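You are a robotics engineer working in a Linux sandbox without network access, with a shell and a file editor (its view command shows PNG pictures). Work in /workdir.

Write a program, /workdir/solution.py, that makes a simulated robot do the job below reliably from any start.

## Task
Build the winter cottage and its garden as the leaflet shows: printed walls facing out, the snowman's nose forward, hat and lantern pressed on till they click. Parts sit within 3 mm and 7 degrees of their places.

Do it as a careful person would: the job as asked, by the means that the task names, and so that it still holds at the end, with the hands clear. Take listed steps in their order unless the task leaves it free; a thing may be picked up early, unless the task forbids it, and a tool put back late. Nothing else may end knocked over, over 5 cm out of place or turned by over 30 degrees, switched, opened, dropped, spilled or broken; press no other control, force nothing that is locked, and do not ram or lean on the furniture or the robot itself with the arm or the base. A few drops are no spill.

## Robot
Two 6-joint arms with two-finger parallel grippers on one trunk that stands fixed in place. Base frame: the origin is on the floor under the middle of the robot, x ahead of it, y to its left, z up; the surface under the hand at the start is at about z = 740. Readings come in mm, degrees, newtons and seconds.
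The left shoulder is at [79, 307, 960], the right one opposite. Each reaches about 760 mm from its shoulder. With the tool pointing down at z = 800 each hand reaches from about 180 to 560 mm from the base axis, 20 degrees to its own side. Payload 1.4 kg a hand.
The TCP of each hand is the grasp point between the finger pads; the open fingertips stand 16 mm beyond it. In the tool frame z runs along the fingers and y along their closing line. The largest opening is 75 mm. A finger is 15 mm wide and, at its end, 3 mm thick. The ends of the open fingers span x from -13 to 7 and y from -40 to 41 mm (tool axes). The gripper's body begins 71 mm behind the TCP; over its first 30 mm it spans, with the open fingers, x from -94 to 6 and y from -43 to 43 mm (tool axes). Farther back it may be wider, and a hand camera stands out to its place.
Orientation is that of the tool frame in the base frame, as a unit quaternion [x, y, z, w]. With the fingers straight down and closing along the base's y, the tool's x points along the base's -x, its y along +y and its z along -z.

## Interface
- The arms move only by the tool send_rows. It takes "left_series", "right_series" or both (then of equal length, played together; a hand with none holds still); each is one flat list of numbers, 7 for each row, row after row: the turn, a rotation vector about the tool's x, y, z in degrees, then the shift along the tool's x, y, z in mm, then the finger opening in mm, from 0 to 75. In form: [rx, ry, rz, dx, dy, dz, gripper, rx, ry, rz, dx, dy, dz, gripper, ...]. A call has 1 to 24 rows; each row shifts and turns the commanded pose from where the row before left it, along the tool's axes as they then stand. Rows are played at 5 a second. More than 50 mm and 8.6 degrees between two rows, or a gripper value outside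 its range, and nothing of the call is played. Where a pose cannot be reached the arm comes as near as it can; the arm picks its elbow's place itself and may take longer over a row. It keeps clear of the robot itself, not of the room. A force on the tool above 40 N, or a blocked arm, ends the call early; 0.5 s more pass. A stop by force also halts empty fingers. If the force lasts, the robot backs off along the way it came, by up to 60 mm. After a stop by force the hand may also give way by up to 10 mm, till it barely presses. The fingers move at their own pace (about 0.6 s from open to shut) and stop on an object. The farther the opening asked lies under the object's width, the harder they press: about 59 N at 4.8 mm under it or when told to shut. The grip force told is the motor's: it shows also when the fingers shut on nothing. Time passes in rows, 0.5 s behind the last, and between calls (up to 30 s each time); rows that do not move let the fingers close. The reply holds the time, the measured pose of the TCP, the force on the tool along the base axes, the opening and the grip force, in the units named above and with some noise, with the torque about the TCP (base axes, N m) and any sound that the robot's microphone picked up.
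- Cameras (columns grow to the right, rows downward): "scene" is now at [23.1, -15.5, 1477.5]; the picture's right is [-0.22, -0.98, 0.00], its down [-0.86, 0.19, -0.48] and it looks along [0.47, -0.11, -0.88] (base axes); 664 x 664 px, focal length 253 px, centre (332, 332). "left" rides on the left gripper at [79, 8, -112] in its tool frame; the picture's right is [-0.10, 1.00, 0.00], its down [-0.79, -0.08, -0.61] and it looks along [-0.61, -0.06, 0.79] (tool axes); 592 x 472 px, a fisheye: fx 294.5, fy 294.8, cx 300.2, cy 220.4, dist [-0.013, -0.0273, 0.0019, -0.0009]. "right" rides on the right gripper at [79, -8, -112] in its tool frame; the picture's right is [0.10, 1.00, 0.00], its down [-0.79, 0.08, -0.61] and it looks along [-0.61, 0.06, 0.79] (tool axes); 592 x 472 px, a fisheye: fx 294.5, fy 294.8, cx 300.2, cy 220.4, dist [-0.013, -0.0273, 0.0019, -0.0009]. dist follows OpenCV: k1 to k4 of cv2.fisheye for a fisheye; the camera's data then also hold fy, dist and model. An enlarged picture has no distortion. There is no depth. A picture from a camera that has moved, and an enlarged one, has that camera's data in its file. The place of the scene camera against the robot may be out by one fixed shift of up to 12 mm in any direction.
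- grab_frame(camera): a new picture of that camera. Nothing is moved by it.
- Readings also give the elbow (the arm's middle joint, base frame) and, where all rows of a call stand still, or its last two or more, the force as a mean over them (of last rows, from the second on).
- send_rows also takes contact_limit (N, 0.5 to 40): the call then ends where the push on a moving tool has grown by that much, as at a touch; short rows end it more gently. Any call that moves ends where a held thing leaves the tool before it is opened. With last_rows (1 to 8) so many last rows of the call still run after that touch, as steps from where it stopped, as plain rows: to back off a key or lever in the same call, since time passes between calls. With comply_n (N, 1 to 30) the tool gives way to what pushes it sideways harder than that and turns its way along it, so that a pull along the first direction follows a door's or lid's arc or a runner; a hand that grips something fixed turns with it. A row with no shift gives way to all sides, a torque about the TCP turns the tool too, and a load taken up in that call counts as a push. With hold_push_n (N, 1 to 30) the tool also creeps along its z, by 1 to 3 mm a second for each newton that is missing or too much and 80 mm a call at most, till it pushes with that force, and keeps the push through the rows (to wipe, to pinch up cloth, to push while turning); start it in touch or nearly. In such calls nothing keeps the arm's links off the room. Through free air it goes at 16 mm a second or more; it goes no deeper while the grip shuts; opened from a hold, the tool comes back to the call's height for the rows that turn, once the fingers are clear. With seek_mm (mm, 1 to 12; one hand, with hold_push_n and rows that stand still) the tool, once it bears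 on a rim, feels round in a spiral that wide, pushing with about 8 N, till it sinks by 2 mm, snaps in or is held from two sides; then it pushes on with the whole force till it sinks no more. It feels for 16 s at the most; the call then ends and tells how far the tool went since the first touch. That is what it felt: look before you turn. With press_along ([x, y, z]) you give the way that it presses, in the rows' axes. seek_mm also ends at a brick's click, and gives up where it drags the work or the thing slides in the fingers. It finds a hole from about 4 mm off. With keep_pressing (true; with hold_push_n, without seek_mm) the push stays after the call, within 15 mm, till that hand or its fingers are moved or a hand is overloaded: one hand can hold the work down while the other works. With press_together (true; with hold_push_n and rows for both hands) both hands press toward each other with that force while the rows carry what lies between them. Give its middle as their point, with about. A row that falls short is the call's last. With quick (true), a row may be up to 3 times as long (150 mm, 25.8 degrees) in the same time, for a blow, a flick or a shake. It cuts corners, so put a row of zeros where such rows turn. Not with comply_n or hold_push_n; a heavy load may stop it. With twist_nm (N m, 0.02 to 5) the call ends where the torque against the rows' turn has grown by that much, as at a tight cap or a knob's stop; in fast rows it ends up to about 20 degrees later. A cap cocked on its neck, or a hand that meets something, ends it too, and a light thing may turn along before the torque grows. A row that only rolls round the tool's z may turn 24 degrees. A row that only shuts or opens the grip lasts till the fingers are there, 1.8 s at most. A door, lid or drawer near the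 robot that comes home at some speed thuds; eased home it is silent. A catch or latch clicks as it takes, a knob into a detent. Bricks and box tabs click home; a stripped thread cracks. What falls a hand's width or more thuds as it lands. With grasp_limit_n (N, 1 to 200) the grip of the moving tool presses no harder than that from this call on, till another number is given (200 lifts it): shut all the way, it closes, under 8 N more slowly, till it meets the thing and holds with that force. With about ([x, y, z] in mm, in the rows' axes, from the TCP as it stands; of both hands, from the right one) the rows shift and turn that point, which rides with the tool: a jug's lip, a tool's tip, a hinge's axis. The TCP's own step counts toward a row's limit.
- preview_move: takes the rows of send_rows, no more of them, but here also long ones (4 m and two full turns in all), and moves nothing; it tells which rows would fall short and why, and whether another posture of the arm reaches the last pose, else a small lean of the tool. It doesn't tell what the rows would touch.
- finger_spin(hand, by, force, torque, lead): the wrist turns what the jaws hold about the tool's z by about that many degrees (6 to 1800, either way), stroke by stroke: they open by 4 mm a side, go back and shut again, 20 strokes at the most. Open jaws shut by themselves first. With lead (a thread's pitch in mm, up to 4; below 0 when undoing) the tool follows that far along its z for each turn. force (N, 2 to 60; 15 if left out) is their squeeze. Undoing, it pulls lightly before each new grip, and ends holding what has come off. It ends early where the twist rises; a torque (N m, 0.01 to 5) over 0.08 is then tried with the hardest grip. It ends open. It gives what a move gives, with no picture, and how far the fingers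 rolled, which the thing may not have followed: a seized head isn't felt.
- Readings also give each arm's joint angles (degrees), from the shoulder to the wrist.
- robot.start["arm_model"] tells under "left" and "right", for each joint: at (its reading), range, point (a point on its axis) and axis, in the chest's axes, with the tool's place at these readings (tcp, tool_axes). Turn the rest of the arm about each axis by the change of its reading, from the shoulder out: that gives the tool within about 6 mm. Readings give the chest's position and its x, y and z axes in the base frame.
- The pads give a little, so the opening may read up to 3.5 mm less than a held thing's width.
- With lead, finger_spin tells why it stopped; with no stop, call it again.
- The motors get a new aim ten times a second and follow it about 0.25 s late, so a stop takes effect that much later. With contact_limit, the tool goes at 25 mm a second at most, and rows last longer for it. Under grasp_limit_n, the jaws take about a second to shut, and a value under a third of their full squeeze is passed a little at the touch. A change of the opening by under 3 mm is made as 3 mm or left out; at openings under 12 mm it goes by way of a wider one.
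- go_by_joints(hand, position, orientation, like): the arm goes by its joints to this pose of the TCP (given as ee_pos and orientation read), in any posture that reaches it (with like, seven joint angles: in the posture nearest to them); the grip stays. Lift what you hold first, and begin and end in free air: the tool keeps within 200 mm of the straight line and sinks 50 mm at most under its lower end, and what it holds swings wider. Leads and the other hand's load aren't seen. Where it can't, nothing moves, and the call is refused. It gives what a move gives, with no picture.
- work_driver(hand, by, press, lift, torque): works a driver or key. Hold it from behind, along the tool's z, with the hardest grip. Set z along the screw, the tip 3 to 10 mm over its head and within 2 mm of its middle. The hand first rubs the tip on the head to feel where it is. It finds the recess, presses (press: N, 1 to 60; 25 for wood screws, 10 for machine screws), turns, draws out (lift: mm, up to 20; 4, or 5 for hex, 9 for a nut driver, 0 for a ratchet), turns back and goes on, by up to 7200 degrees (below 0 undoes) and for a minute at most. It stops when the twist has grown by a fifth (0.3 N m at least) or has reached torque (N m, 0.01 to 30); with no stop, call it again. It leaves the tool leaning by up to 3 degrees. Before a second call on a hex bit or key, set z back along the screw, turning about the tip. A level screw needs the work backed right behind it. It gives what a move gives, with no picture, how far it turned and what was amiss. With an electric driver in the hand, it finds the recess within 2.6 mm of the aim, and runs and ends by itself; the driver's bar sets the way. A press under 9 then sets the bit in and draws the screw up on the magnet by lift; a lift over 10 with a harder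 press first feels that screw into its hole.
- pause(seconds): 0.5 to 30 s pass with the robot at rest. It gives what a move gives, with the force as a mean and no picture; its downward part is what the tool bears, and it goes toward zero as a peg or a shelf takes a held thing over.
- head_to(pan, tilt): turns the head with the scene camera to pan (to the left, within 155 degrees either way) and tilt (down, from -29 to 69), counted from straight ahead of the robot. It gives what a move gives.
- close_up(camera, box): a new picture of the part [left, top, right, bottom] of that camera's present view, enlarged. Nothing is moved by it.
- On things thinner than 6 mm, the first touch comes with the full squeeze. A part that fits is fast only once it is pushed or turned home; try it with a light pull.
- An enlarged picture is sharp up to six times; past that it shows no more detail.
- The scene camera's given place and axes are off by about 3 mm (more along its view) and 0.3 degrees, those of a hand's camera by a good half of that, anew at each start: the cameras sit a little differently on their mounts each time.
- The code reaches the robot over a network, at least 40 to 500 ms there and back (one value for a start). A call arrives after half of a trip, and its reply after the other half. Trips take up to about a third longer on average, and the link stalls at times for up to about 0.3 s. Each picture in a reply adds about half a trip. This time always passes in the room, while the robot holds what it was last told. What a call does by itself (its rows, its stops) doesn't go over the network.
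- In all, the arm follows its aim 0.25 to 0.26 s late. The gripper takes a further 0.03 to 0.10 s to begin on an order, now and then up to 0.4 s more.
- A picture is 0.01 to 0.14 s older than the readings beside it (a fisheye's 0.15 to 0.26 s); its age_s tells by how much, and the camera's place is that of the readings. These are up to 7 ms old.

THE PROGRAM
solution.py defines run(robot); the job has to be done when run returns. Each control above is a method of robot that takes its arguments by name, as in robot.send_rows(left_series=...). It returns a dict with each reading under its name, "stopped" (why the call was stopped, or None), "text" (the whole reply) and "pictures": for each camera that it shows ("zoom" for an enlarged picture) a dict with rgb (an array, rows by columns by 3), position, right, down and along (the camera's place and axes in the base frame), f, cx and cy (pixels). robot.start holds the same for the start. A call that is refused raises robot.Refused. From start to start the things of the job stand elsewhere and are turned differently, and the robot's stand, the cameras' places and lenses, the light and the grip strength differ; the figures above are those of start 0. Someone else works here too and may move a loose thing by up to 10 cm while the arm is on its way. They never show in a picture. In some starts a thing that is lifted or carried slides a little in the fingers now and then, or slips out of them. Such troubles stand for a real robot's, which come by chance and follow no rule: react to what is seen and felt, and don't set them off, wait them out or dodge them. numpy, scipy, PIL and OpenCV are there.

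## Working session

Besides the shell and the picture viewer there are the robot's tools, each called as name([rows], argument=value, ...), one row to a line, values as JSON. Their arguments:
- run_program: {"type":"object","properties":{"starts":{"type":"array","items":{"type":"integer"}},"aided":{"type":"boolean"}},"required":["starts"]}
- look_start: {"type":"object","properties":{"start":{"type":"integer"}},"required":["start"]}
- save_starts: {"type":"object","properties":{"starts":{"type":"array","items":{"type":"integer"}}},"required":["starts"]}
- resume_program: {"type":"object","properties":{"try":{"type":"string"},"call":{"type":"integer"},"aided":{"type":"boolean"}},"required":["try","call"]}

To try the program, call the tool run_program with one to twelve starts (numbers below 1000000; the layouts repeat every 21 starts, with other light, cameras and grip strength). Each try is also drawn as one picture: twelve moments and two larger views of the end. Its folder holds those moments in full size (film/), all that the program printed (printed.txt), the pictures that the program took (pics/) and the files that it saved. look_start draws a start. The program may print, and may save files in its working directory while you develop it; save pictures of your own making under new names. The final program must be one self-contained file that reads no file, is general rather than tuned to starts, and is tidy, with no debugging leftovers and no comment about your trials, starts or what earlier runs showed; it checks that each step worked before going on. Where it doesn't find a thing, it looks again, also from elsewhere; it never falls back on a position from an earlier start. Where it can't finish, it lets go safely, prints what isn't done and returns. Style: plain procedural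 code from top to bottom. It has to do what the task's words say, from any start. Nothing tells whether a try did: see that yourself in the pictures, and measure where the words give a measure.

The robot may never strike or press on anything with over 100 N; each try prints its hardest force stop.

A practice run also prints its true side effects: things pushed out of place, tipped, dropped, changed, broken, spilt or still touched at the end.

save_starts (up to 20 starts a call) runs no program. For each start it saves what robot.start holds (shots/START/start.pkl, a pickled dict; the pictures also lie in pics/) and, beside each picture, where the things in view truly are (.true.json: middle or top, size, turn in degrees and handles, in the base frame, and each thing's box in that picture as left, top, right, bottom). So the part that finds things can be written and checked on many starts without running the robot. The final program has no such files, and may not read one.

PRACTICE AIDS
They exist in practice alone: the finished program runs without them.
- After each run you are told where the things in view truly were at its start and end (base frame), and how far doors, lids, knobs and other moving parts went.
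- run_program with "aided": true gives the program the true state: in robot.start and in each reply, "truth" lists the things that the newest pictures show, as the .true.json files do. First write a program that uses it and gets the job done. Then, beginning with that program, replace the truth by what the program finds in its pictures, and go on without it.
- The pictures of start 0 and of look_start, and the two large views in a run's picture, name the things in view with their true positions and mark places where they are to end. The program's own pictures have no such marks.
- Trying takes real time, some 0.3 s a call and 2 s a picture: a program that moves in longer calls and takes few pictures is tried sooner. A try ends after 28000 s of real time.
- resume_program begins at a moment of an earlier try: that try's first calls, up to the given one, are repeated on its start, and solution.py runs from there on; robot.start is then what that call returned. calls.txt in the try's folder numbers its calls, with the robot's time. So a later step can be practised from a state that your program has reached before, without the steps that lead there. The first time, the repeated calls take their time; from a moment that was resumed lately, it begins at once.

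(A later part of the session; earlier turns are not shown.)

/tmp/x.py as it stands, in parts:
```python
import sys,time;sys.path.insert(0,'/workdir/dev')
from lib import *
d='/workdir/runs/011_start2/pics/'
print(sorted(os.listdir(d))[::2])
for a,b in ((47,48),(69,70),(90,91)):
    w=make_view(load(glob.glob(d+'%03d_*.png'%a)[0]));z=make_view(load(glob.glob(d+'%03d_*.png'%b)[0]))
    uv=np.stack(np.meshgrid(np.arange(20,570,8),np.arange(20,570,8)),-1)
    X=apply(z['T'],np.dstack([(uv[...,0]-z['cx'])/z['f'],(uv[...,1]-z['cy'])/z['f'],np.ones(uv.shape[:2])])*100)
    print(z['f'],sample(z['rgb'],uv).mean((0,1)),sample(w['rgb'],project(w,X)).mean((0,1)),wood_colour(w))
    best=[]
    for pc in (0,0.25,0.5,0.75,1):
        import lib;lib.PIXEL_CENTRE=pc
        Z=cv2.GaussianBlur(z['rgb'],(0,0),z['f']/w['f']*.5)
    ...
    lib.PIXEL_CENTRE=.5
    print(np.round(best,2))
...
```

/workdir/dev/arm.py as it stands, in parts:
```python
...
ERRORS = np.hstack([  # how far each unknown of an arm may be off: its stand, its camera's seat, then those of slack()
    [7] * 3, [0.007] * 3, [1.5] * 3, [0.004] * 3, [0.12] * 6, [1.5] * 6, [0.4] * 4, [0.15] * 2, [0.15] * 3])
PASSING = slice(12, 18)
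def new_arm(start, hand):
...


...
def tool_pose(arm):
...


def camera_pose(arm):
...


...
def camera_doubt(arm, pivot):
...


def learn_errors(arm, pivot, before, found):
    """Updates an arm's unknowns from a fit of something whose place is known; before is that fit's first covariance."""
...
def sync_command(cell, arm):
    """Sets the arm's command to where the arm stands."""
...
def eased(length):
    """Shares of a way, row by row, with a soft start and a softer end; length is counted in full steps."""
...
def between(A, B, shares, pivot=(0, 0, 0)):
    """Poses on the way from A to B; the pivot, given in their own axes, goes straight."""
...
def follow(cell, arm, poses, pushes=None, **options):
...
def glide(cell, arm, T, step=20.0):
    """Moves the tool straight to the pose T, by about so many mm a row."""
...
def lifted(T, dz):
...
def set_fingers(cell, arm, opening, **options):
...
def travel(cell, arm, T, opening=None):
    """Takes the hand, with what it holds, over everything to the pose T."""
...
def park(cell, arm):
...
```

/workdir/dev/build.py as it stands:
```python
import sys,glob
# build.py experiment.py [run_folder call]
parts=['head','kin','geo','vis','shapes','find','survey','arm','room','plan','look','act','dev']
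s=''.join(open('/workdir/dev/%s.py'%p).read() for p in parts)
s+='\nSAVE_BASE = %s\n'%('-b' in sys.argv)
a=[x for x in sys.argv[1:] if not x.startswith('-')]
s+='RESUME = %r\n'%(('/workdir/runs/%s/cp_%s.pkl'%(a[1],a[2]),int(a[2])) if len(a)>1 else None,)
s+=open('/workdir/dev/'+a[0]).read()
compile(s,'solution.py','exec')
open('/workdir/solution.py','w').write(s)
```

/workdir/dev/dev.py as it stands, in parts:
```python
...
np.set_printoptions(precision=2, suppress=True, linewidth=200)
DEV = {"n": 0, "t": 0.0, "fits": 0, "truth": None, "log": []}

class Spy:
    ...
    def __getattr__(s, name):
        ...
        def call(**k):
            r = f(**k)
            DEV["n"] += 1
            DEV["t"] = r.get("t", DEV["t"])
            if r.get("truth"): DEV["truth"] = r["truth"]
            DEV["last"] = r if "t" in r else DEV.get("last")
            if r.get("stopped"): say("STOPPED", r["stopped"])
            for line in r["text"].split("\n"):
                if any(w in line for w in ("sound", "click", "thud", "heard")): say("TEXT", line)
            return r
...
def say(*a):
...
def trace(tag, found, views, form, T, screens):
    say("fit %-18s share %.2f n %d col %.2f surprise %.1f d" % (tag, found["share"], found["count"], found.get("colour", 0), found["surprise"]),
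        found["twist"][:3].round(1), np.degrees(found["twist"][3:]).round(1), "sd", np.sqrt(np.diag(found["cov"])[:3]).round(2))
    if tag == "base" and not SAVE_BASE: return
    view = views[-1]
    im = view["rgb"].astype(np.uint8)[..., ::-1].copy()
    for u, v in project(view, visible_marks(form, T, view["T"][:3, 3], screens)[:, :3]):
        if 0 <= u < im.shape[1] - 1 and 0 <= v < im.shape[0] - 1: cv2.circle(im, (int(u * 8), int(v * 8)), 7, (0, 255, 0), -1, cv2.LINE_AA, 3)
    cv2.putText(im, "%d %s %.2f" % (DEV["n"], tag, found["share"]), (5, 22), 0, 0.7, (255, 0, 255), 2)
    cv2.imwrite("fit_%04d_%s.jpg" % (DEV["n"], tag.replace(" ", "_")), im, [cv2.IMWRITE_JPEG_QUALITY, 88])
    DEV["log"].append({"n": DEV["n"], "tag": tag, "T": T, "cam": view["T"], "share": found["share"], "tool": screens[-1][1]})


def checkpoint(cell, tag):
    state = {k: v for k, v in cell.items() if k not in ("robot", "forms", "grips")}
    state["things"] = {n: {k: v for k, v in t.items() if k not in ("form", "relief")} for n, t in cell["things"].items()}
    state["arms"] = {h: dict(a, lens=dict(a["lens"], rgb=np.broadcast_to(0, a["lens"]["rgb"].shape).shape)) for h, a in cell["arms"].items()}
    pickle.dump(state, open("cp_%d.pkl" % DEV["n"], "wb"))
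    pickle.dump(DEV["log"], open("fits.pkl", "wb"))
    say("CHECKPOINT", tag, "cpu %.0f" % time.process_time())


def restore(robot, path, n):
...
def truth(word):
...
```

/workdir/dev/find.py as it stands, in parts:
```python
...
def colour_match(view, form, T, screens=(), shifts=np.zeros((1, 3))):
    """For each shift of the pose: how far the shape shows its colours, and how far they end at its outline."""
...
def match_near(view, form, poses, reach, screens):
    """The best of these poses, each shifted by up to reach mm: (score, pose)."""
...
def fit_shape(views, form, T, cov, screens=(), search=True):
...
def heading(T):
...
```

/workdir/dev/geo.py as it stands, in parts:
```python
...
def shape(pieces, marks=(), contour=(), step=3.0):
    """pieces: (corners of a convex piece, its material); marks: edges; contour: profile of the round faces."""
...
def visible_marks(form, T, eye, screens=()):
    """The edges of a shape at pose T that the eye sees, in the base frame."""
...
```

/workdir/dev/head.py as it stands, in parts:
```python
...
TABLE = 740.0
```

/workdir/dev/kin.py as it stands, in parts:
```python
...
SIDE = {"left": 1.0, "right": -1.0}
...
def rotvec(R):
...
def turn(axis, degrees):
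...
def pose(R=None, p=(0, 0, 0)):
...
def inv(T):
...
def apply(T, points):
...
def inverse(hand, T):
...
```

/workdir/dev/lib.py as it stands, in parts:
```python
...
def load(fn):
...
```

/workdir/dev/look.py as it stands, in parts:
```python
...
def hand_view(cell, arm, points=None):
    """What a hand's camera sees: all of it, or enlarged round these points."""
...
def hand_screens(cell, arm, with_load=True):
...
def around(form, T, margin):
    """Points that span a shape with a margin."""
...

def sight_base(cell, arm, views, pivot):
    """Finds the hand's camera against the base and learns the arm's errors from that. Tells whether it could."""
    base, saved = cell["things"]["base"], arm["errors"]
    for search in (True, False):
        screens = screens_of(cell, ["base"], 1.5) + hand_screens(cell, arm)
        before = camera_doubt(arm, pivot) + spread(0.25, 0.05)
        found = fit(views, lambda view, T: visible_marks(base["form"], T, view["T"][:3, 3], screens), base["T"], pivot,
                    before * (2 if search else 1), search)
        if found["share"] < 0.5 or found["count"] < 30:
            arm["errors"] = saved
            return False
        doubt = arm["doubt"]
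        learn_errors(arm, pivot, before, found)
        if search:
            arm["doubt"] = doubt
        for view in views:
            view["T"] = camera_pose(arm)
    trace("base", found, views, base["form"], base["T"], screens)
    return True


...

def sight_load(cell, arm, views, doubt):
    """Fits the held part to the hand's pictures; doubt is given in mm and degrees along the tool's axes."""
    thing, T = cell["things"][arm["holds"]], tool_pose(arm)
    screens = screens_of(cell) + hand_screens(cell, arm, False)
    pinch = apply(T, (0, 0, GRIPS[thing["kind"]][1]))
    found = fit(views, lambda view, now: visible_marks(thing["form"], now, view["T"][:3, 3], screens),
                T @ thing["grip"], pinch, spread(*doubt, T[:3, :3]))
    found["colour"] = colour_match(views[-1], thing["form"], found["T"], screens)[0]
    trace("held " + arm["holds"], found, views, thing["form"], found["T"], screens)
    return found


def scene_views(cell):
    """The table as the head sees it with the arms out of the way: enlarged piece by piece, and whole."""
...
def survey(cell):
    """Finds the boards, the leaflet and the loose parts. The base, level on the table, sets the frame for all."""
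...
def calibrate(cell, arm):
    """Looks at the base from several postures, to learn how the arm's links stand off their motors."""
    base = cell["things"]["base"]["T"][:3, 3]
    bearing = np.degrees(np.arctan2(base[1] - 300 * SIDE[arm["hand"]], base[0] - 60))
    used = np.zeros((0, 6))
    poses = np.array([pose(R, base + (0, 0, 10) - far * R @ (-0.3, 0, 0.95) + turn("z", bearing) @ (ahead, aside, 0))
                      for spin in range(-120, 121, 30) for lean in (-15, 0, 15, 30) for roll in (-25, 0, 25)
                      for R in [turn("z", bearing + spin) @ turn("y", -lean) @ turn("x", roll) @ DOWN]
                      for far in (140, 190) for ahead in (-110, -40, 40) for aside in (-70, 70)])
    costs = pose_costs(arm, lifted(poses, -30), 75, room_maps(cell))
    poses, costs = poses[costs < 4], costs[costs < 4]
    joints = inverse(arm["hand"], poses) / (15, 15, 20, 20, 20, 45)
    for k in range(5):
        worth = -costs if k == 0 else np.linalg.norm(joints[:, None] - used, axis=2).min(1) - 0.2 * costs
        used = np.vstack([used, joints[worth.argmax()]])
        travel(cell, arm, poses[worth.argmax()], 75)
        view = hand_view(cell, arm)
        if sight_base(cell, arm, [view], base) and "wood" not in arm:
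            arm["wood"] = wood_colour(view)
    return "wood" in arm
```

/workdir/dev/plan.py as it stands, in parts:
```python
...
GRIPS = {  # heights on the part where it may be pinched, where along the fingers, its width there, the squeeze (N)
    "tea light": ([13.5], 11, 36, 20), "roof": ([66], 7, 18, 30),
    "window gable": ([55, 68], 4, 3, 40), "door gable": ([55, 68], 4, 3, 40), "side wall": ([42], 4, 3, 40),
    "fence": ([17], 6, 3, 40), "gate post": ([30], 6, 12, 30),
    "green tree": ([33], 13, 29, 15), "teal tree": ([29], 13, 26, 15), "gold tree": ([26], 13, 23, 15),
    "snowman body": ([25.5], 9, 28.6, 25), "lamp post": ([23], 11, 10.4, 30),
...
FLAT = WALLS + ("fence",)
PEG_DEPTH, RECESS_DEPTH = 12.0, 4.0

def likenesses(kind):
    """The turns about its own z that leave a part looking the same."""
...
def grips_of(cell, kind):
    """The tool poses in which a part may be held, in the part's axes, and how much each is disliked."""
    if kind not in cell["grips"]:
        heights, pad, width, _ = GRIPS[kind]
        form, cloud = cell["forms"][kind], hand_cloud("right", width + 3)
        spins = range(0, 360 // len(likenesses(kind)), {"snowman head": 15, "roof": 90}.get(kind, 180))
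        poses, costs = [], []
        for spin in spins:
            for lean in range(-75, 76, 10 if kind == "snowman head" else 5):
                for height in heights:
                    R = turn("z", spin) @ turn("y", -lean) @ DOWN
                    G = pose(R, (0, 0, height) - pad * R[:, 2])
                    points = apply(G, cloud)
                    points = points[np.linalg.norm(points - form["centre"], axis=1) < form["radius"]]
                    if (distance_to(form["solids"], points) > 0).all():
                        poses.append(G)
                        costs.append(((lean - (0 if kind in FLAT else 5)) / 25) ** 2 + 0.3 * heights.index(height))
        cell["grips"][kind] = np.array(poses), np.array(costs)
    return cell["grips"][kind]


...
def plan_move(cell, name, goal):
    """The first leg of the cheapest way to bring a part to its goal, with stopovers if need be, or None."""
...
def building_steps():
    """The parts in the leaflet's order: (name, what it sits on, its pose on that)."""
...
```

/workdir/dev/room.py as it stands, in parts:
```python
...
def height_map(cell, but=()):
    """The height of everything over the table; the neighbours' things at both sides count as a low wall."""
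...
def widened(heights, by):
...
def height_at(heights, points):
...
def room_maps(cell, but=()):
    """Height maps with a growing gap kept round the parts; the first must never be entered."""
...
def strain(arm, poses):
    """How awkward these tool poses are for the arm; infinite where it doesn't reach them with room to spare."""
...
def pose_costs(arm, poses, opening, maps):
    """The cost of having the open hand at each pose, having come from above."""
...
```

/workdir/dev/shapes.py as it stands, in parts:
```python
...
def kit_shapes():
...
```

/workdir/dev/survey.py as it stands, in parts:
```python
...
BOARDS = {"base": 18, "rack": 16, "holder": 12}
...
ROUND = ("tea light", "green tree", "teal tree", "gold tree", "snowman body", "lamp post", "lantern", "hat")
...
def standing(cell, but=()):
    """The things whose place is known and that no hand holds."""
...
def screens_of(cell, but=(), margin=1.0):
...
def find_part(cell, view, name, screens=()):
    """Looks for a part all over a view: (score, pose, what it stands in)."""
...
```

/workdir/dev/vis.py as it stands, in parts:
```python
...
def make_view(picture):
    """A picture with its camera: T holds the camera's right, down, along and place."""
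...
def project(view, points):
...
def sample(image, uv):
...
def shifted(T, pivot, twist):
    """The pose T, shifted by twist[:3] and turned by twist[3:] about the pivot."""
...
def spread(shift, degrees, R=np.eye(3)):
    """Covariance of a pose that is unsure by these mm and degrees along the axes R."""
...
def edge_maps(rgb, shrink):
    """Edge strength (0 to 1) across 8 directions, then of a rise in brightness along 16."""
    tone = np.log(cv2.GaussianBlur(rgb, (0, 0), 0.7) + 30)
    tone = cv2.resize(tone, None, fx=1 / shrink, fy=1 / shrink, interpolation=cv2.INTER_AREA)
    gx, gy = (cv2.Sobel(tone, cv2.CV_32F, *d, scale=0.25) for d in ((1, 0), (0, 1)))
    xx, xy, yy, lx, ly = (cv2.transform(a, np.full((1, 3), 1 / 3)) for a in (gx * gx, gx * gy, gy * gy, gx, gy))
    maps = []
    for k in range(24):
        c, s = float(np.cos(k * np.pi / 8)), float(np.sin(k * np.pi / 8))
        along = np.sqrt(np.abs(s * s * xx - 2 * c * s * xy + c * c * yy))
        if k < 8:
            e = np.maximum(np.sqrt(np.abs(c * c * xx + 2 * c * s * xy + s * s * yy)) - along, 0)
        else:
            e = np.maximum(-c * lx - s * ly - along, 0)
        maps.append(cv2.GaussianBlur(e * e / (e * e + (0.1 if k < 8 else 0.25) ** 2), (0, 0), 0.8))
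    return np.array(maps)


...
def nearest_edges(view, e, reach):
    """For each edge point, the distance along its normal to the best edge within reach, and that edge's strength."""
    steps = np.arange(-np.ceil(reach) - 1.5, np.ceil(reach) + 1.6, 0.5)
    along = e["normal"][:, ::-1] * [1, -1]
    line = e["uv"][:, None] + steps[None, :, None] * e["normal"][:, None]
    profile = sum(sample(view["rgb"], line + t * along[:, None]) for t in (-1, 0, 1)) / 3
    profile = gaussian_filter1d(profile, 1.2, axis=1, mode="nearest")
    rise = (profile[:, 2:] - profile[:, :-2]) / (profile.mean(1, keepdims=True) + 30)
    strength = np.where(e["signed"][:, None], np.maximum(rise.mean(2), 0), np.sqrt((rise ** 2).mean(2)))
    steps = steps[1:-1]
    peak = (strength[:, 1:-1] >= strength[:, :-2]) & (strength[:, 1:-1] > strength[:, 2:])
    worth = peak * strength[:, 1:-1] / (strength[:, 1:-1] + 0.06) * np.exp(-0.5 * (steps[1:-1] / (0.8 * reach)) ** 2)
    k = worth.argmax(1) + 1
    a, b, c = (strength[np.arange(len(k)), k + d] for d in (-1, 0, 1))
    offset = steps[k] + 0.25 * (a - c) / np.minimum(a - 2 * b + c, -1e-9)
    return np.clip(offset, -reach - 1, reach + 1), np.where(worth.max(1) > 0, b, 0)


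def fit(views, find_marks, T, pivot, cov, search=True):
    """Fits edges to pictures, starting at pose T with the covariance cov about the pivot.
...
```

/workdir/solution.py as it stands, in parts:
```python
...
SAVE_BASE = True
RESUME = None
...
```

```bash
cd /workdir/dev; sed -i 's/((47,48),(69,70),(90,91))/((62,63),(89,90),(114,115))/' /tmp/x.py; python3 /tmp/x.py | tail -22; python3 - <<'E'
import re
s=open('/workdir/runs/011_start2/printed.txt').read()
print(set(l for l in s.split('\n') if 'TEXT' in l or 'STOP' in l))
E
```

```text
['000_left.json', '000_right.json', '000_scene.json', '008_scene.json', '009_zoom.json', '010_zoom.json', '011_zoom.json', '012_zoom.json', '013_zoom.json', '014_zoom.json', '017_left.json', '019_left.json', '023_left.json', '026_left.json', '030_left.json', '035_right.json', '037_right.json', '041_right.json', '044_right.json', '047_right.json', '054_zoom.json', '062_right.json', '063_zoom.json', '065_zoom.json', '067_zoom.json', '070_zoom.json', '073_zoom.json', '077_zoom.json', '089_right.json', '090_zoom.json', '092_zoom.json', '094_zoom.json', '096_zoom.json', '100_zoom.json', '107_zoom.json', '114_left.json', '115_zoom.json', '117_zoom.json', '119_zoom.json', '121_zoom.json', '125_zoom.json']
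981.5 [119.25 113.54 108.02] [140.32 133.9  127.8 ] [152.45 124.58  89.07]
[11.98 10.63  9.85  9.75 10.4 ]
839.9 [138.3  131.18 123.34] [145.96 138.6  130.38] [134.97 109.75  79.57]
[10.39  8.57  7.27  6.8   7.29]
449.1 [134.12 125.95 117.76] [135.21 127.16 118.85] [138.38 112.68  81.12]
[7.94 6.88 6.28 6.14 6.52]
/000_left.png [136.84 112.86  83.91]
000_right.png [145.12 119.86  89.65]
/017_left.png [140.62 114.63  83.02]
/019_left.png [144.44 118.28  85.59]
/023_left.png [154.94 127.02  92.34]
/026_left.png [148.06 121.06  88.55]
/030_left.png [133.16 110.    81.71]
035_right.png [143.36 116.95  83.58]
037_right.png [154.21 127.48  93.11]
041_right.png [142.16 115.2   82.36]
044_right.png [163.73 133.88  97.35]
047_right.png [139.58 114.1   82.52]
062_right.png [152.45 124.58  89.07]
089_right.png [134.97 109.75  79.57]
/114_left.png [138.38 112.68  81.12]
set()
```

```bash
cd /workdir/dev
cat > /tmp/x.py <<'E'
import sys,time;sys.path.insert(0,'/workdir/dev')
from lib import *
from scipy.optimize import least_squares
import lib
for d,a,b in [('011_start2',62,63),('011_start2',89,90),('011_start2',114,115)]:
    d='/workdir/runs/%s/pics/'%d
    w=make_view(load(glob.glob(d+'%03d_*.png'%a)[0]));z=make_view(load(glob.glob(d+'%03d_*.png'%b)[0]))
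    uv=np.stack(np.meshgrid(np.arange(20,570,3),np.arange(20,570,3)),-1)
    X=apply(z['T'],np.dstack([(uv[...,0]+.5-z['cx'])/z['f'],(uv[...,1]+.5-z['cy'])/z['f'],np.ones(uv.shape[:2])])*100)
    Z=sample(cv2.GaussianBlur(z['rgb'],(0,0),z['f']/w['f']*1.0),uv)[...,1];W=cv2.GaussianBlur(w['rgb'],(0,0),.8)[...,1]
    P=project(w,X);c=P.mean((0,1))
    from scipy.ndimage import map_coordinates
    def res(p):
        Q=P+p[:2]+(P-c)*p[2]
        e=np.log(map_coordinates(W,[Q[...,1],Q[...,0]],order=1)+5)-np.log(Z+5)
        return (e-cv2.GaussianBlur(e,(0,0),10)).ravel()
    print(least_squares(res,[0.01,0.01,0.001],diff_step=None,x_scale=[1,1,.01]).x.round(4).tolist(),c,w['T'][:3,3]-z['T'][:3,3])
E
python3 /tmp/x.py
```

```text
[-0.1708, -0.1569, -0.0011] [293.13 184.4 ] [0. 0. 0.]
[-0.2387, -0.1973, -0.0027] [290.01 171.13] [0. 0. 0.]
[-0.2104, -0.0356, -0.0008] [294.49 156.21] [0. 0. 0.]
```

```bash
cd /workdir/dev
python3 - <<'E'
s=open('look.py').read()
a=s.index("def sight_base");b=s.index("def sight_load")
s=s[:a]+'''def move_board(cell, name, T):
    """Gives a board a new pose, and with it all that stands in it."""
    change = T @ inv(cell["things"][name]["T"])
    for other, thing in standing(cell).items():
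        if other == name or thing["on"] == name:
            thing["T"] = change @ thing["T"]


def board_marks(cell, arm, name):
    """The edges that show where a board is: its own, and those of the parts that wait in the rack or the holder."""
    members = [other for other, thing in standing(cell).items() if other == name or name != "base" and thing["on"] == name]
    screens = screens_of(cell, members, 1.5) + hand_screens(cell, arm)
    back = inv(cell["things"][name]["T"])
    members = [(cell["things"][other]["form"], back @ cell["things"][other]["T"]) for other in members]

    def marks(view, T):
        placed = [(form, T @ P, -0.2) for form, P in members]
        return np.vstack([visible_marks(form, P, view["T"][:3, 3], screens + placed[:k] + placed[k + 1:])
                          for k, (form, P, _) in enumerate(placed)])
    return marks


def sight_board(cell, arm, views, name, pivot):
    """Finds a board in the hand's pictures, and shares what is amiss between the board and the arm's errors."""
    board, marks = cell["things"][name], board_marks(cell, arm, name)
    for shift, angle in ((0.25, 0.05) if name == "base" else (1.2, 0.4), (10, 3)):
        own = spread((shift, shift, 0.15), (0.05, 0.05, angle))
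        before = camera_doubt(arm, pivot) + own
        found = fit(views, marks, board["T"], pivot, 2 * before)
        trace_board(name, found, arm, views, marks, pivot)
        if found["share"] > 0.55 and found["count"] > 30 and found["surprise"] < 3.5:
            break
    else:
        return False
    for last in (False, True):
        if last:
            found = fit(views, marks, board["T"], pivot, before, False)
        doubt = arm["doubt"]
        learn_errors(arm, pivot, before, found)
        arm["doubt"] = arm["doubt"] if last else doubt
        T = shifted(board["T"], pivot, own @ np.linalg.solve(before, found["twist"]))
        move_board(cell, name, pose(turn("z", heading(T)), (T[0, 3], T[1, 3], TABLE + BOARDS[name])))
        for view in views:
            view["T"] = camera_pose(arm)
    return True


def sight_thing(cell, arm, view, name, T, doubt):
    """Fits a standing thing to a hand's picture, starting at T."""
    form = cell["things"][name]["form"]
    screens = screens_of(cell, [name]) + hand_screens(cell, arm)
    found = fit_shape([view], form, T, doubt, screens)
    found["colour"] = colour_match(view, form, found["T"], screens)[0]
    trace(name, found, [view], form, found["T"], screens)
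    return found


def sight_part(cell, arm, name):
    """Looks at a part from the hand over it and corrects its place. Tells whether it is about where it was thought."""
    thing, wide = cell["things"][name], hand_view(cell, arm)
    form = thing["form"]
    if thing["on"] in BOARDS:
        if not sight_board(cell, arm, [wide], thing["on"], thing["T"][:3, 3]):
            return False
        T, doubt = thing["T"], spread(0.5, (0.5, 0.5, 0.3) if thing["kind"] in FLAT else 1)
    else:
        screens = screens_of(cell, [name]) + hand_screens(cell, arm)
        score, T = match_near(wide, form, [thing["T"]], 9, screens)
        say("near", name, round(score, 2), (T - thing["T"])[:3, 3])
        if score < 0.2:
            return False
        T = match_near(wide, form, [T], 2.4, screens)[1]
        spin = 0.1 if thing["kind"] in ROUND and abs(T[2, 2]) > 0.99 else 6
        doubt = spread((1, 1, 0.2), (0.3, 0.3, spin)) + 0.5 * camera_doubt(arm, apply(T, form["centre"]))
    found = sight_thing(cell, arm, hand_view(cell, arm, around(form, T, 8)), name, T, doubt)
    if found["share"] < 0.35:
        return False
    thing["T"] = found["T"]
    return True


'''+s[b:]
s=s.replace('''sight_base(cell, arm, [view], base)''','''sight_board(cell, arm, [view], "base", base)''')
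open('look.py','w').write(s)

s=open('vis.py').read()
s=s.replace('''    strength = np.where(e["signed"][:, None], np.maximum(rise.mean(2), 0), np.sqrt((rise ** 2).mean(2)))
''','''    strength = np.where(e["signed"][:, None], np.maximum(rise.mean(2), 0), np.sqrt(rise.mean(2) ** 2 + 5 * rise.var(2)))
''')
s=s.replace('''    gx, gy = (cv2.Sobel''','''    tone = cv2.transform(tone, 2.2 * np.eye(3) - 0.4)
    gx, gy = (cv2.Sobel''')
open('vis.py','w').write(s)

s=open('arm.py').read()
s=s.replace("[7] * 3, [0.007] * 3, [1.5] * 3, [0.004] * 3, [0.12] * 6, [1.5] * 6,","[10] * 3, [0.007] * 3, [1.5] * 3, [0.004] * 3, [0.12] * 6, [2.0] * 6,")
open('arm.py','w').write(s)

s=open('plan.py').read()
s=s.replace("PEG_DEPTH, RECESS_DEPTH = 12.0, 4.0","PEG_DEPTH, RECESS_DEPTH = 10.0, 4.0")
s=s.replace('''            for lean in range(-75, 76, 10 if kind == "snowman head" else 5):''','''            for lean in range(-75, 76, 5) if kind in FLAT else range(-135, 136, 10 if kind == "snowman head" else 5):''')
s=s.replace('''                        costs.append(((lean - (0 if kind in FLAT else 5)) / 25) ** 2 + 0.3 * heights.index(height))''','''                        unseen = 6 * (kind == "snowman head" and R[1, 0] > 0)
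                        costs.append(min((lean / 22) ** 2, 4 + abs(lean) / 22) + 0.3 * heights.index(height) + unseen)''')
open('plan.py','w').write(s)

s=open('dev.py').read()
s=s.replace('''            DEV["n"] += 1
''','''            DEV["n"] += 1
            DEV["pics"] += len(r.get("pictures", {}))
''').replace('"fits": 0,','"pics": 0,')
s=s.replace('''    if tag == "base" and not SAVE_BASE: return
''','')
s=s.replace('''"share": found["share"], "tool": screens[-1][1]})''','''"share": found["share"], "pic": DEV["pics"], "screens": [(t[1], t[2]) for t in screens[-2:]]})


def trace_board(tag, found, arm, views, marks, pivot):
    say("fit %-18s share %.2f n %d surprise %.1f d" % (tag, found["share"], found["count"], found["surprise"]),
        found["twist"][:3].round(1), np.degrees(found["twist"][3:]).round(1))
    DEV["log"].append({"n": DEV["n"], "tag": "board " + tag, "hand": arm["hand"], "q": arm["q"], "way": arm["way"], "seat": arm["seat"], "holds": arm["holds"],
                       "cam": views[0]["T"], "T": found["T"], "cov": found["cov"], "pivot": pivot, "share": found["share"], "twist": found["twist"], "pic": DEV["pics"]})
    if found["share"] > 0.7 and not SAVE_BASE: return
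    view = views[0]
    im = view["rgb"].astype(np.uint8)[..., ::-1].copy()
    for u, v in project(view, marks(view, found["T"])[:, :3]):
        if 0 <= u < im.shape[1] - 1 and 0 <= v < im.shape[0] - 1: cv2.circle(im, (int(u * 8), int(v * 8)), 5, (0, 255, 0), -1, cv2.LINE_AA, 3)
    cv2.imwrite("fit_%04d_%s.jpg" % (DEV["n"], tag), im, [cv2.IMWRITE_JPEG_QUALITY, 88])


def trace_miss(arm, T):
    d = tool_pose(arm) @ inv(T)
    say("miss", (tool_pose(arm)[:3, 3] - T[:3, 3]).round(1), np.degrees(rotvec(d[:3, :3])).round(1))''')
s=s.replace('''    pickle.dump(state, open("cp_%d.pkl" % DEV["n"], "wb"))''','''    cell["robot"].pause(seconds=0.5)
    state["t"] = DEV["t"]
    pickle.dump(state, open("cp_%d.pkl" % DEV["n"], "wb"))''')
open('dev.py','w').write(s)
E
cat > act.py <<'E'


# ---------------------------------------------------------------- taking and setting down

DEPTHS = {"tea light": RECESS_DEPTH, "roof": 6, "snowman head": 24, "hat": 7, "lantern": 5.5}  # how far each goes in
PINNED = ("snowman head", "hat", "lantern")


def settle_at(cell, arm, T, within):
    """Moves the tool to T, and corrects once or twice if it rests farther off than that."""
    for _ in range(3):
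        glide(cell, arm, T)
        trace_miss(arm, T)
        if np.linalg.norm(tool_pose(arm)[:3, 3] - T[:3, 3]) < within:
            break


def still_holds(cell, arm):
    """Whether the fingers are as far apart as the part is wide; if not, the part counts as lost."""
    thing = cell["things"][arm["holds"]]
    if arm["width"] < max(0.8, 0.6 * GRIPS[thing["kind"]][2] - 1.5):
        say("LOST", arm["holds"], arm["width"])
        thing.update(last=tool_pose(arm) @ thing["grip"], T=None, on=None)
        arm["holds"] = None
    return arm["holds"] is not None


def take(cell, name, arm, tool):
    """Looks at a part from above, grips it and lifts it. Tells whether the hand then holds it."""
    thing = cell["things"][name]
    _, pad, width, squeeze = GRIPS[thing["kind"]]
    G = inv(thing["T"]) @ tool
    top = apply(thing["T"], thing["form"]["corners"])[:, 2].max()
    travel(cell, arm, lifted(tool, max(top + 10 - apply(tool, (0, 0, 16))[2], 35)), width + 11)
    if not sight_part(cell, arm, name):
        thing.update(last=thing["T"], T=None)
        return False
    tool = thing["T"] @ G
    high = tool_pose(arm)[2, 3] - tool[2, 3]
    over = lifted(tool, high - 6)
    follow(cell, arm, np.vstack([between(tool_pose(arm), over, eased(0)), between(over, tool, eased(high / 14))]))
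    trace_miss(arm, tool)
    if np.linalg.norm(tool_pose(arm)[:3, 3] - tool[:3, 3]) > 1.3:
        settle_at(cell, arm, tool, 1.5)
    got = set_fingers(cell, arm, 0, grasp_limit_n=squeeze)
    say("gripped", name, got, DEV["last"][arm["hand"] + "_grip_force"])
    if not max(0.8, width - 6) < got < width + 3.5:
        set_fingers(cell, arm, width + 11)
        glide(cell, arm, lifted(tool_pose(arm), 30), 10)
        return False
    grip = inv(tool_pose(arm)) @ thing["T"]
    grip[1, 3] = inv(G)[1, 3]
    thing.update(grip=grip, on=arm["hand"])
    arm["holds"] = name
    glide(cell, arm, lifted(tool_pose(arm), 18), 6)
    return still_holds(cell, arm)


def load_pose(cell, arm):
    return tool_pose(arm) @ cell["things"][arm["holds"]]["grip"]


def nearest_likeness(cell, arm, goal):
    """The goal, turned to where the hand can best set its load down; None if it can't at all."""
    thing = cell["things"][arm["holds"]]
    goals = goal @ likenesses(thing["kind"])
    costs = pose_costs(arm, goals @ inv(thing["grip"]), GRIPS[thing["kind"]][2] + 7, room_maps(cell))
    if not np.isfinite(costs.min()):
        costs = strain(arm, goals @ inv(thing["grip"]))
    return goals[costs.argmin()]


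def clear_rise(cell, form, goal):
    """How far over its goal a part is clear of everything."""
    points = apply(goal, form["skin"][:, :3])
    return (height_at(widened(height_map(cell), 4), points) - points[:, 2]).max()


def look_at_both(cell, arm, goal, on):
    """Finds the held part in the hand, and its goal against the camera. Returns the goal, or None if a look failed."""
    thing = cell["things"][arm["holds"]]
    form = thing["form"]
    views = [hand_view(cell, arm)]
    views.append(hand_view(cell, arm, np.vstack([around(form, T, 4) for T in (goal, load_pose(cell, arm))])))
    if on in cell["things"]:
        board = on if on in BOARDS else "base"
        place = inv(cell["things"][on]["T"]) @ goal
        if not sight_board(cell, arm, views, board, goal[:3, 3]):
            return None
        if on not in BOARDS:
            found = sight_thing(cell, arm, views[1], on, cell["things"][on]["T"], spread((0.5, 0.5, 0.1), (0.4, 0.4, 0.01)))
            cell["things"][on]["T"] = found["T"]
        goal = cell["things"][on]["T"] @ place
    for doubt in (((1.5, 1.5, 1.2), (1.5, 2.5, 1.5)), ((4, 2, 4), (3, 10, 3))):
        found = sight_load(cell, arm, views[1:], doubt)
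        if found["share"] > 0.45:
            thing["grip"] = inv(tool_pose(arm)) @ found["T"]
            break
    return goal


def goal_axes(cell, arm, goal):
    """The pose of the part's leading end at its goal, with y along the fingers' closing line and z up."""
    across = (goal @ inv(cell["things"][arm["holds"]]["grip"]))[:3, 1] * (1, 1, 0)
    across /= np.linalg.norm(across)
    end = (0, 0, -PEG_DEPTH if cell["things"][arm["holds"]]["kind"] in FLAT else 0)
    return pose(np.stack([np.cross(across, (0, 0, 1)), across, (0, 0, 1)], 1), apply(goal, end))


def off_goal(cell, arm, goal):
    """How far the held part's leading end is from its goal: along, across, up."""
    axes = goal_axes(cell, arm, goal)
    return (inv(axes) @ load_pose(cell, arm) @ inv(goal) @ axes)[:3, 3]


def steer(cell, arm, goal, rows, pushes=None):
    """Moves the held part through rows of: along, across and up from its goal, and its tilt toward along."""
    axes = goal_axes(cell, arm, goal)
    tool = inv(axes) @ goal @ inv(cell["things"][arm["holds"]]["grip"])
    arm["touch"] = inv(tool)[:3, 3]
    follow(cell, arm, [axes @ pose(turn("y", row[3]), row[:3]) @ tool for row in rows], pushes)
    off = off_goal(cell, arm, goal)
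    say("steer to", np.round(rows[-1], 1), "off", off.round(1), DEV["last"][arm["hand"] + "_contact_force"], arm["width"])
    return off


def legs(start, *stops):
    """Rows for steer: straight, eased legs from stop to stop; each stop ends with the mm to go in a row."""
    rows = [np.hstack([start, 0])[:4]]
    for stop in stops:
        way = np.array(stop[:4]) - rows[-1]
        rows += list(rows[-1] + np.outer(eased(np.linalg.norm(way) / stop[4] - 1), way))
    return np.array(rows[1:])


def line_up(cell, arm, goal, aim, within):
    """Brings the held part to rest at this row for steer, with corrections as the readings ask."""
    off = off_goal(cell, arm, goal)
    for _ in range(4):
        off = steer(cell, arm, goal, legs(off, tuple(aim) + (9,)))
        if np.hypot(*(off - aim[:3])[:2]) < within:
            break
    return off


def pass_gables(cell, arm, goal):
    """Lowers a side wall between the gables, one corner first."""
    off = line_up(cell, arm, goal, (-3, 0, 70, 6), 1.0)
    rows = legs(np.hstack([off, 6]), (-3, 0, 59.5, 6, 5), (0, 0, 59, 6, 3), (0, 0, 51, 6, 4))
    off = steer(cell, arm, goal, rows)
    return steer(cell, arm, goal, legs(np.hstack([off, 6]), (0, 0, 40, 0, 6), (0, 0, 14, 0, 10)))


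def feel_round(cell, arm, goal, height, tilt):
    """Slides the lightly pressed part round in a growing spiral, so that it drops in, and then lowers it."""
    k = np.arange(22)
    radius = 1 + 0.27 * k
    spiral = np.stack([radius * np.sin(k * 1.05) - tilt / 3, radius * np.cos(k * 1.05), 0 * k + height - 3, 0 * k + tilt], 1)
    steer(cell, arm, goal, spiral)
    k = np.arange(12)
    radius = 3.3 - 0.3 * k
    return steer(cell, arm, goal, np.stack([radius * np.sin(k * 1.05), radius * np.cos(k * 1.05),
                                            np.linspace(height - 4, -2, 12), np.linspace(tilt, 0, 12)], 1))


def note_touch(cell, arm, height):
    """The held part lies so many mm lower than thought: moves it along the camera's line of sight."""
    T = load_pose(cell, arm)
    ray = T[:3, 3] - camera_pose(arm)[:3, 3]
    cell["things"][arm["holds"]]["grip"] = inv(tool_pose(arm)) @ pose(None, -height * ray / ray[2]) @ T


def insert(cell, arm, goal, on):
    """Works the held part into its goal. Returns the goal as last seen if the part went in, else None."""
    kind = cell["things"][arm["holds"]]["kind"]
    depth = DEPTHS.get(kind, PEG_DEPTH)
    if kind == "side wall" and clear_rise(cell, cell["forms"][kind], goal) > 40:
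        pass_gables(cell, arm, goal)
    for attempt in range(6):
        off = line_up(cell, arm, goal, (0, 0, depth + 3.5, 0), 0.6 if kind in PINNED else 0.9)
        off = steer(cell, arm, goal, legs(off, (0, 0, max(depth - 8, -3), 0, 2)))
        if off[2] > max(depth - 4.5, 1.8):
            if off[2] < depth + 4:
                note_touch(cell, arm, off[2] - depth + 0.5)
            if attempt == 0 or kind in PINNED:
                if attempt > 0:
                    steer(cell, arm, goal, legs(off, (0, 0, depth + 8, 0, 5)))
                    goal = look_at_both(cell, arm, goal, on)
                if goal is None or not still_holds(cell, arm):
                    return None
                continue
            tilt = 4 * (-1) ** attempt
            line_up(cell, arm, goal, (-tilt / 3, 0, depth + 3, tilt), 2)
            off = feel_round(cell, arm, goal, depth, tilt)
        elif depth > 6:
            off = steer(cell, arm, goal, legs(off, (0, 0, -3, 0, 4)))
        if not still_holds(cell, arm):
            return None
        if off[2] < max(depth - 4.5, 1.8):
            return goal
    return None


def press_home(cell, arm, goal):
    """Presses the held part straight down, harder and harder, till it clicks."""
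    for force in (10, 18, 26):
        forces = np.hstack([np.linspace(0, force, 8), [force] * 3, np.linspace(force, 0, 5)])
        steer(cell, arm, goal, [(0, 0, -1, 0)] * len(forces), np.outer(forces, (0, 0, -1)))
        if "click" in arm["text"]:
            return True
    return False


def let_go(cell, arm, T, on):
    """Opens the fingers round the part, which now stands at T, and lifts them clear of it."""
    thing = cell["things"][arm["holds"]]
    glide(cell, arm, lifted(tool_pose(arm), -0.3))
    set_fingers(cell, arm, GRIPS[thing["kind"]][2] + 8)
    thing.update(T=T, on=on)
    arm["holds"] = None
    top = apply(T, thing["form"]["corners"])[:, 2].max()
    glide(cell, arm, lifted(tool_pose(arm), max(top + 8 - apply(tool_pose(arm), (0, 0, 16))[2], 25)), 12)


def put(cell, arm, goal, on):
    """Carries the held part to its goal on a board, a pin or the table, and leaves it there. Tells whether it sits."""
    name = arm["holds"]
    thing = cell["things"][name]
    turned = nearest_likeness(cell, arm, goal)
    likeness_back = inv(turned) @ goal
    travel(cell, arm, lifted(turned, clear_rise(cell, thing["form"], turned) + 11) @ inv(thing["grip"]))
    if not still_holds(cell, arm):
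        return False
    seen = look_at_both(cell, arm, turned, on)
    say(truth(name.split()[0]))
    if seen is not None and on is None:
        steer(cell, arm, seen, legs(off_goal(cell, arm, seen), (0, 0, 3, 0, 6), (0, 0, -3, 0, 2)))
    elif seen is not None:
        seen = insert(cell, arm, seen, on)
    if seen is None:
        say("GAVE UP", name)
        if arm["holds"]:
            steer(cell, arm, turned, legs(off_goal(cell, arm, turned), (0, 0, 0, 0, 3)))
            let_go(cell, arm, load_pose(cell, arm), None)
        return False
    if thing["kind"] in ("hat", "lantern") and on is not None:
        say("clicked", press_home(cell, arm, seen))
    goal = seen @ likeness_back
    let_go(cell, arm, goal, on if on in BOARDS or on is None else "base")
    found = sight_thing(cell, arm, hand_view(cell, arm, around(thing["form"], goal, 10)), name, goal,
                        spread((0.6, 0.6, 3), (1.5, 1.5, 4 if name == "snowman head" else 0.5)))
    say(truth(name.split()[0]))
    return found["share"] > 0.4


def install(cell, name, on, place):
    """Brings a part to its place, by way of stopovers where need be. Tells whether it sits there."""
    thing = cell["things"][name]
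    for _ in range(8):
        if thing["T"] is None and not search(cell, name):
            return False
        move = plan_move(cell, name, cell["things"][on]["T"] @ place)
        if move is None:
            say("NO PLAN", name)
            return False
        say("plan", name, move["hand"], move["on"], round(move["cost"], 1), inverse(move["hand"], move["tool"]).round())
        arm = cell["arms"][move["hand"]]
        for other in cell["arms"].values():
            if other is not arm:
                park(cell, other)
        final = move["on"] == "goal"
        if take(cell, name, arm, move["tool"]):
            goal = cell["things"][on]["T"] @ place if final else move["to"]
            if put(cell, arm, goal, on if final else move["on"]) and final:
                return True
    return False


def search(cell, name):
    """Looks for a part whose place isn't known."""
    thing = cell["things"][name]
    view, _ = scene_views(cell)
    score, T, on = find_part(cell, view, name)
    say("search", name, score, T if T is None else T[:3, 3], on)
    if score > 0.2:
        thing.update(T=T, on=on)
    return score > 0.2


def begin(robot):
    cell = {"robot": robot, "forms": kit_shapes(), "things": {}, "grips": {}, "level": np.eye(4),
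            "arms": {hand: new_arm(robot.start, hand) for hand in SIDE}}
    for arm in cell["arms"].values():
        sync_command(cell, arm)
    robot.head_to(pan=0, tilt=60)
    return cell
E
cat > e8.py <<'E'

def run(robot):
    robot = Spy(robot)
    if RESUME:
        cell = restore(robot, *RESUME)
    else:
        cell = begin(robot)
        survey(cell)
        for arm in cell["arms"].values():
            calibrate(cell, arm)
            say(arm["errors"][:12], arm["errors"][18:])
            park(cell, arm)
    for name, on, place in building_steps():
        if cell["things"][name]["done"] or name in SKIP: continue
        checkpoint(cell, name)
        ok = install(cell, name, on, place)
        cell["things"][name]["done"] = True
        say("RESULT", name, ok)
        if cell["things"][name]["T"] is None and name in ("lamp post", "snowman body"): break
    for arm in cell["arms"].values():
        park(cell, arm)
    checkpoint(cell, "end")
    scene_views(cell)
SKIP = ()
E
python3 build.py e8.py; python3 /tmp/pl.py 4 7 18 | cut -c1-400
```

```text
4: teli=L-15/1 wiga=L-20/3 doga=L-10/2 siwa1=L-20/5 siwa2=L-20/4 ro=R-15/1 grtr=R-15/1 tetr=R-10/1 gotr=R-10/1 snbo=R-30/3 lapo=R-40/4 la=NONE(0,51) snhe=R-5/4 ha=R-5/2 gapo1=R-25/4 gapo2=R-20/1 fe1=R-25/2 fe2=L-15/1 fe3=L-10/2 fe4=L-25/3 4s
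7: teli=L30/4 wiga=L-15/2 doga=L-5/2 siwa1=L-20/5 siwa2=L-20/4 ro=R-35/3 grtr=R20/3 tetr=R-10/1 gotr=R-10/1 snbo=R-25/2 lapo=L20/4 la=NONE(0,49) snhe=R5/4 ha=R-5/2 gapo1=R-25/3 gapo2=R-20/1 fe1=L-15/2 fe2=L-15/1 fe3=L-5/1 fe4=L-20/2 3s
18: teli=L-25/2 wiga=L-45/12 doga=L-25/4 siwa1=L-5/14>R-20/3 siwa2=L-20/6 ro=R-20/2 grtr=L-30/2 tetr=R-10/1 gotr=R-15/2 snbo=R-25/2 lapo=R-40/4 la=R105/34>R55/10 snhe=R-15/3 ha=R-10/2 gapo1=R-30/3 gapo2=R-20/1 fe1=R-30/3 fe2=L-15/1 fe3=L-20/3 fe4=L-25/3 5s
```

```bash
cd /workdir/dev
python3 - <<'E'
import pickle
d={}
for i in range(20):
    s=pickle.load(open('/workdir/shots/%d/start.pkl'%i,'rb'))
    d[i]=s['right_ee_pos']+s['left_ee_pos']+s['head pan, tilt']
pickle.dump(d,open('/workdir/dev/starts.pkl','wb'))
print(len({tuple(v) for v in d.values()}))
E
cat >> dev.py <<'E'


def which_start(robot):
    d = pickle.load(open("/workdir/dev/starts.pkl", "rb"))
    v = robot.start["right_ee_pos"] + robot.start["left_ee_pos"] + robot.start["head pan, tilt"]
    return min(d, key=lambda i: np.abs(np.array(d[i]) - v).sum())
E
python3 - <<'E'
s=open('/workdir/dev/e8.py').read()
s=s.replace("    if RESUME:","""    names = [s[0] for s in building_steps()]
    only = {13: names[:6], 9: names[:6], 16: names[6:9] + names[14:17], 8: names[6:8] + names[15:19]}.get(which_start(robot), names[9:14])
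    if RESUME:""").replace("name in SKIP","name not in only").replace("SKIP = ()\n","")
open('/workdir/dev/e8.py','w').write(s)
E
python3 build.py e8.py
```

```text
20
```

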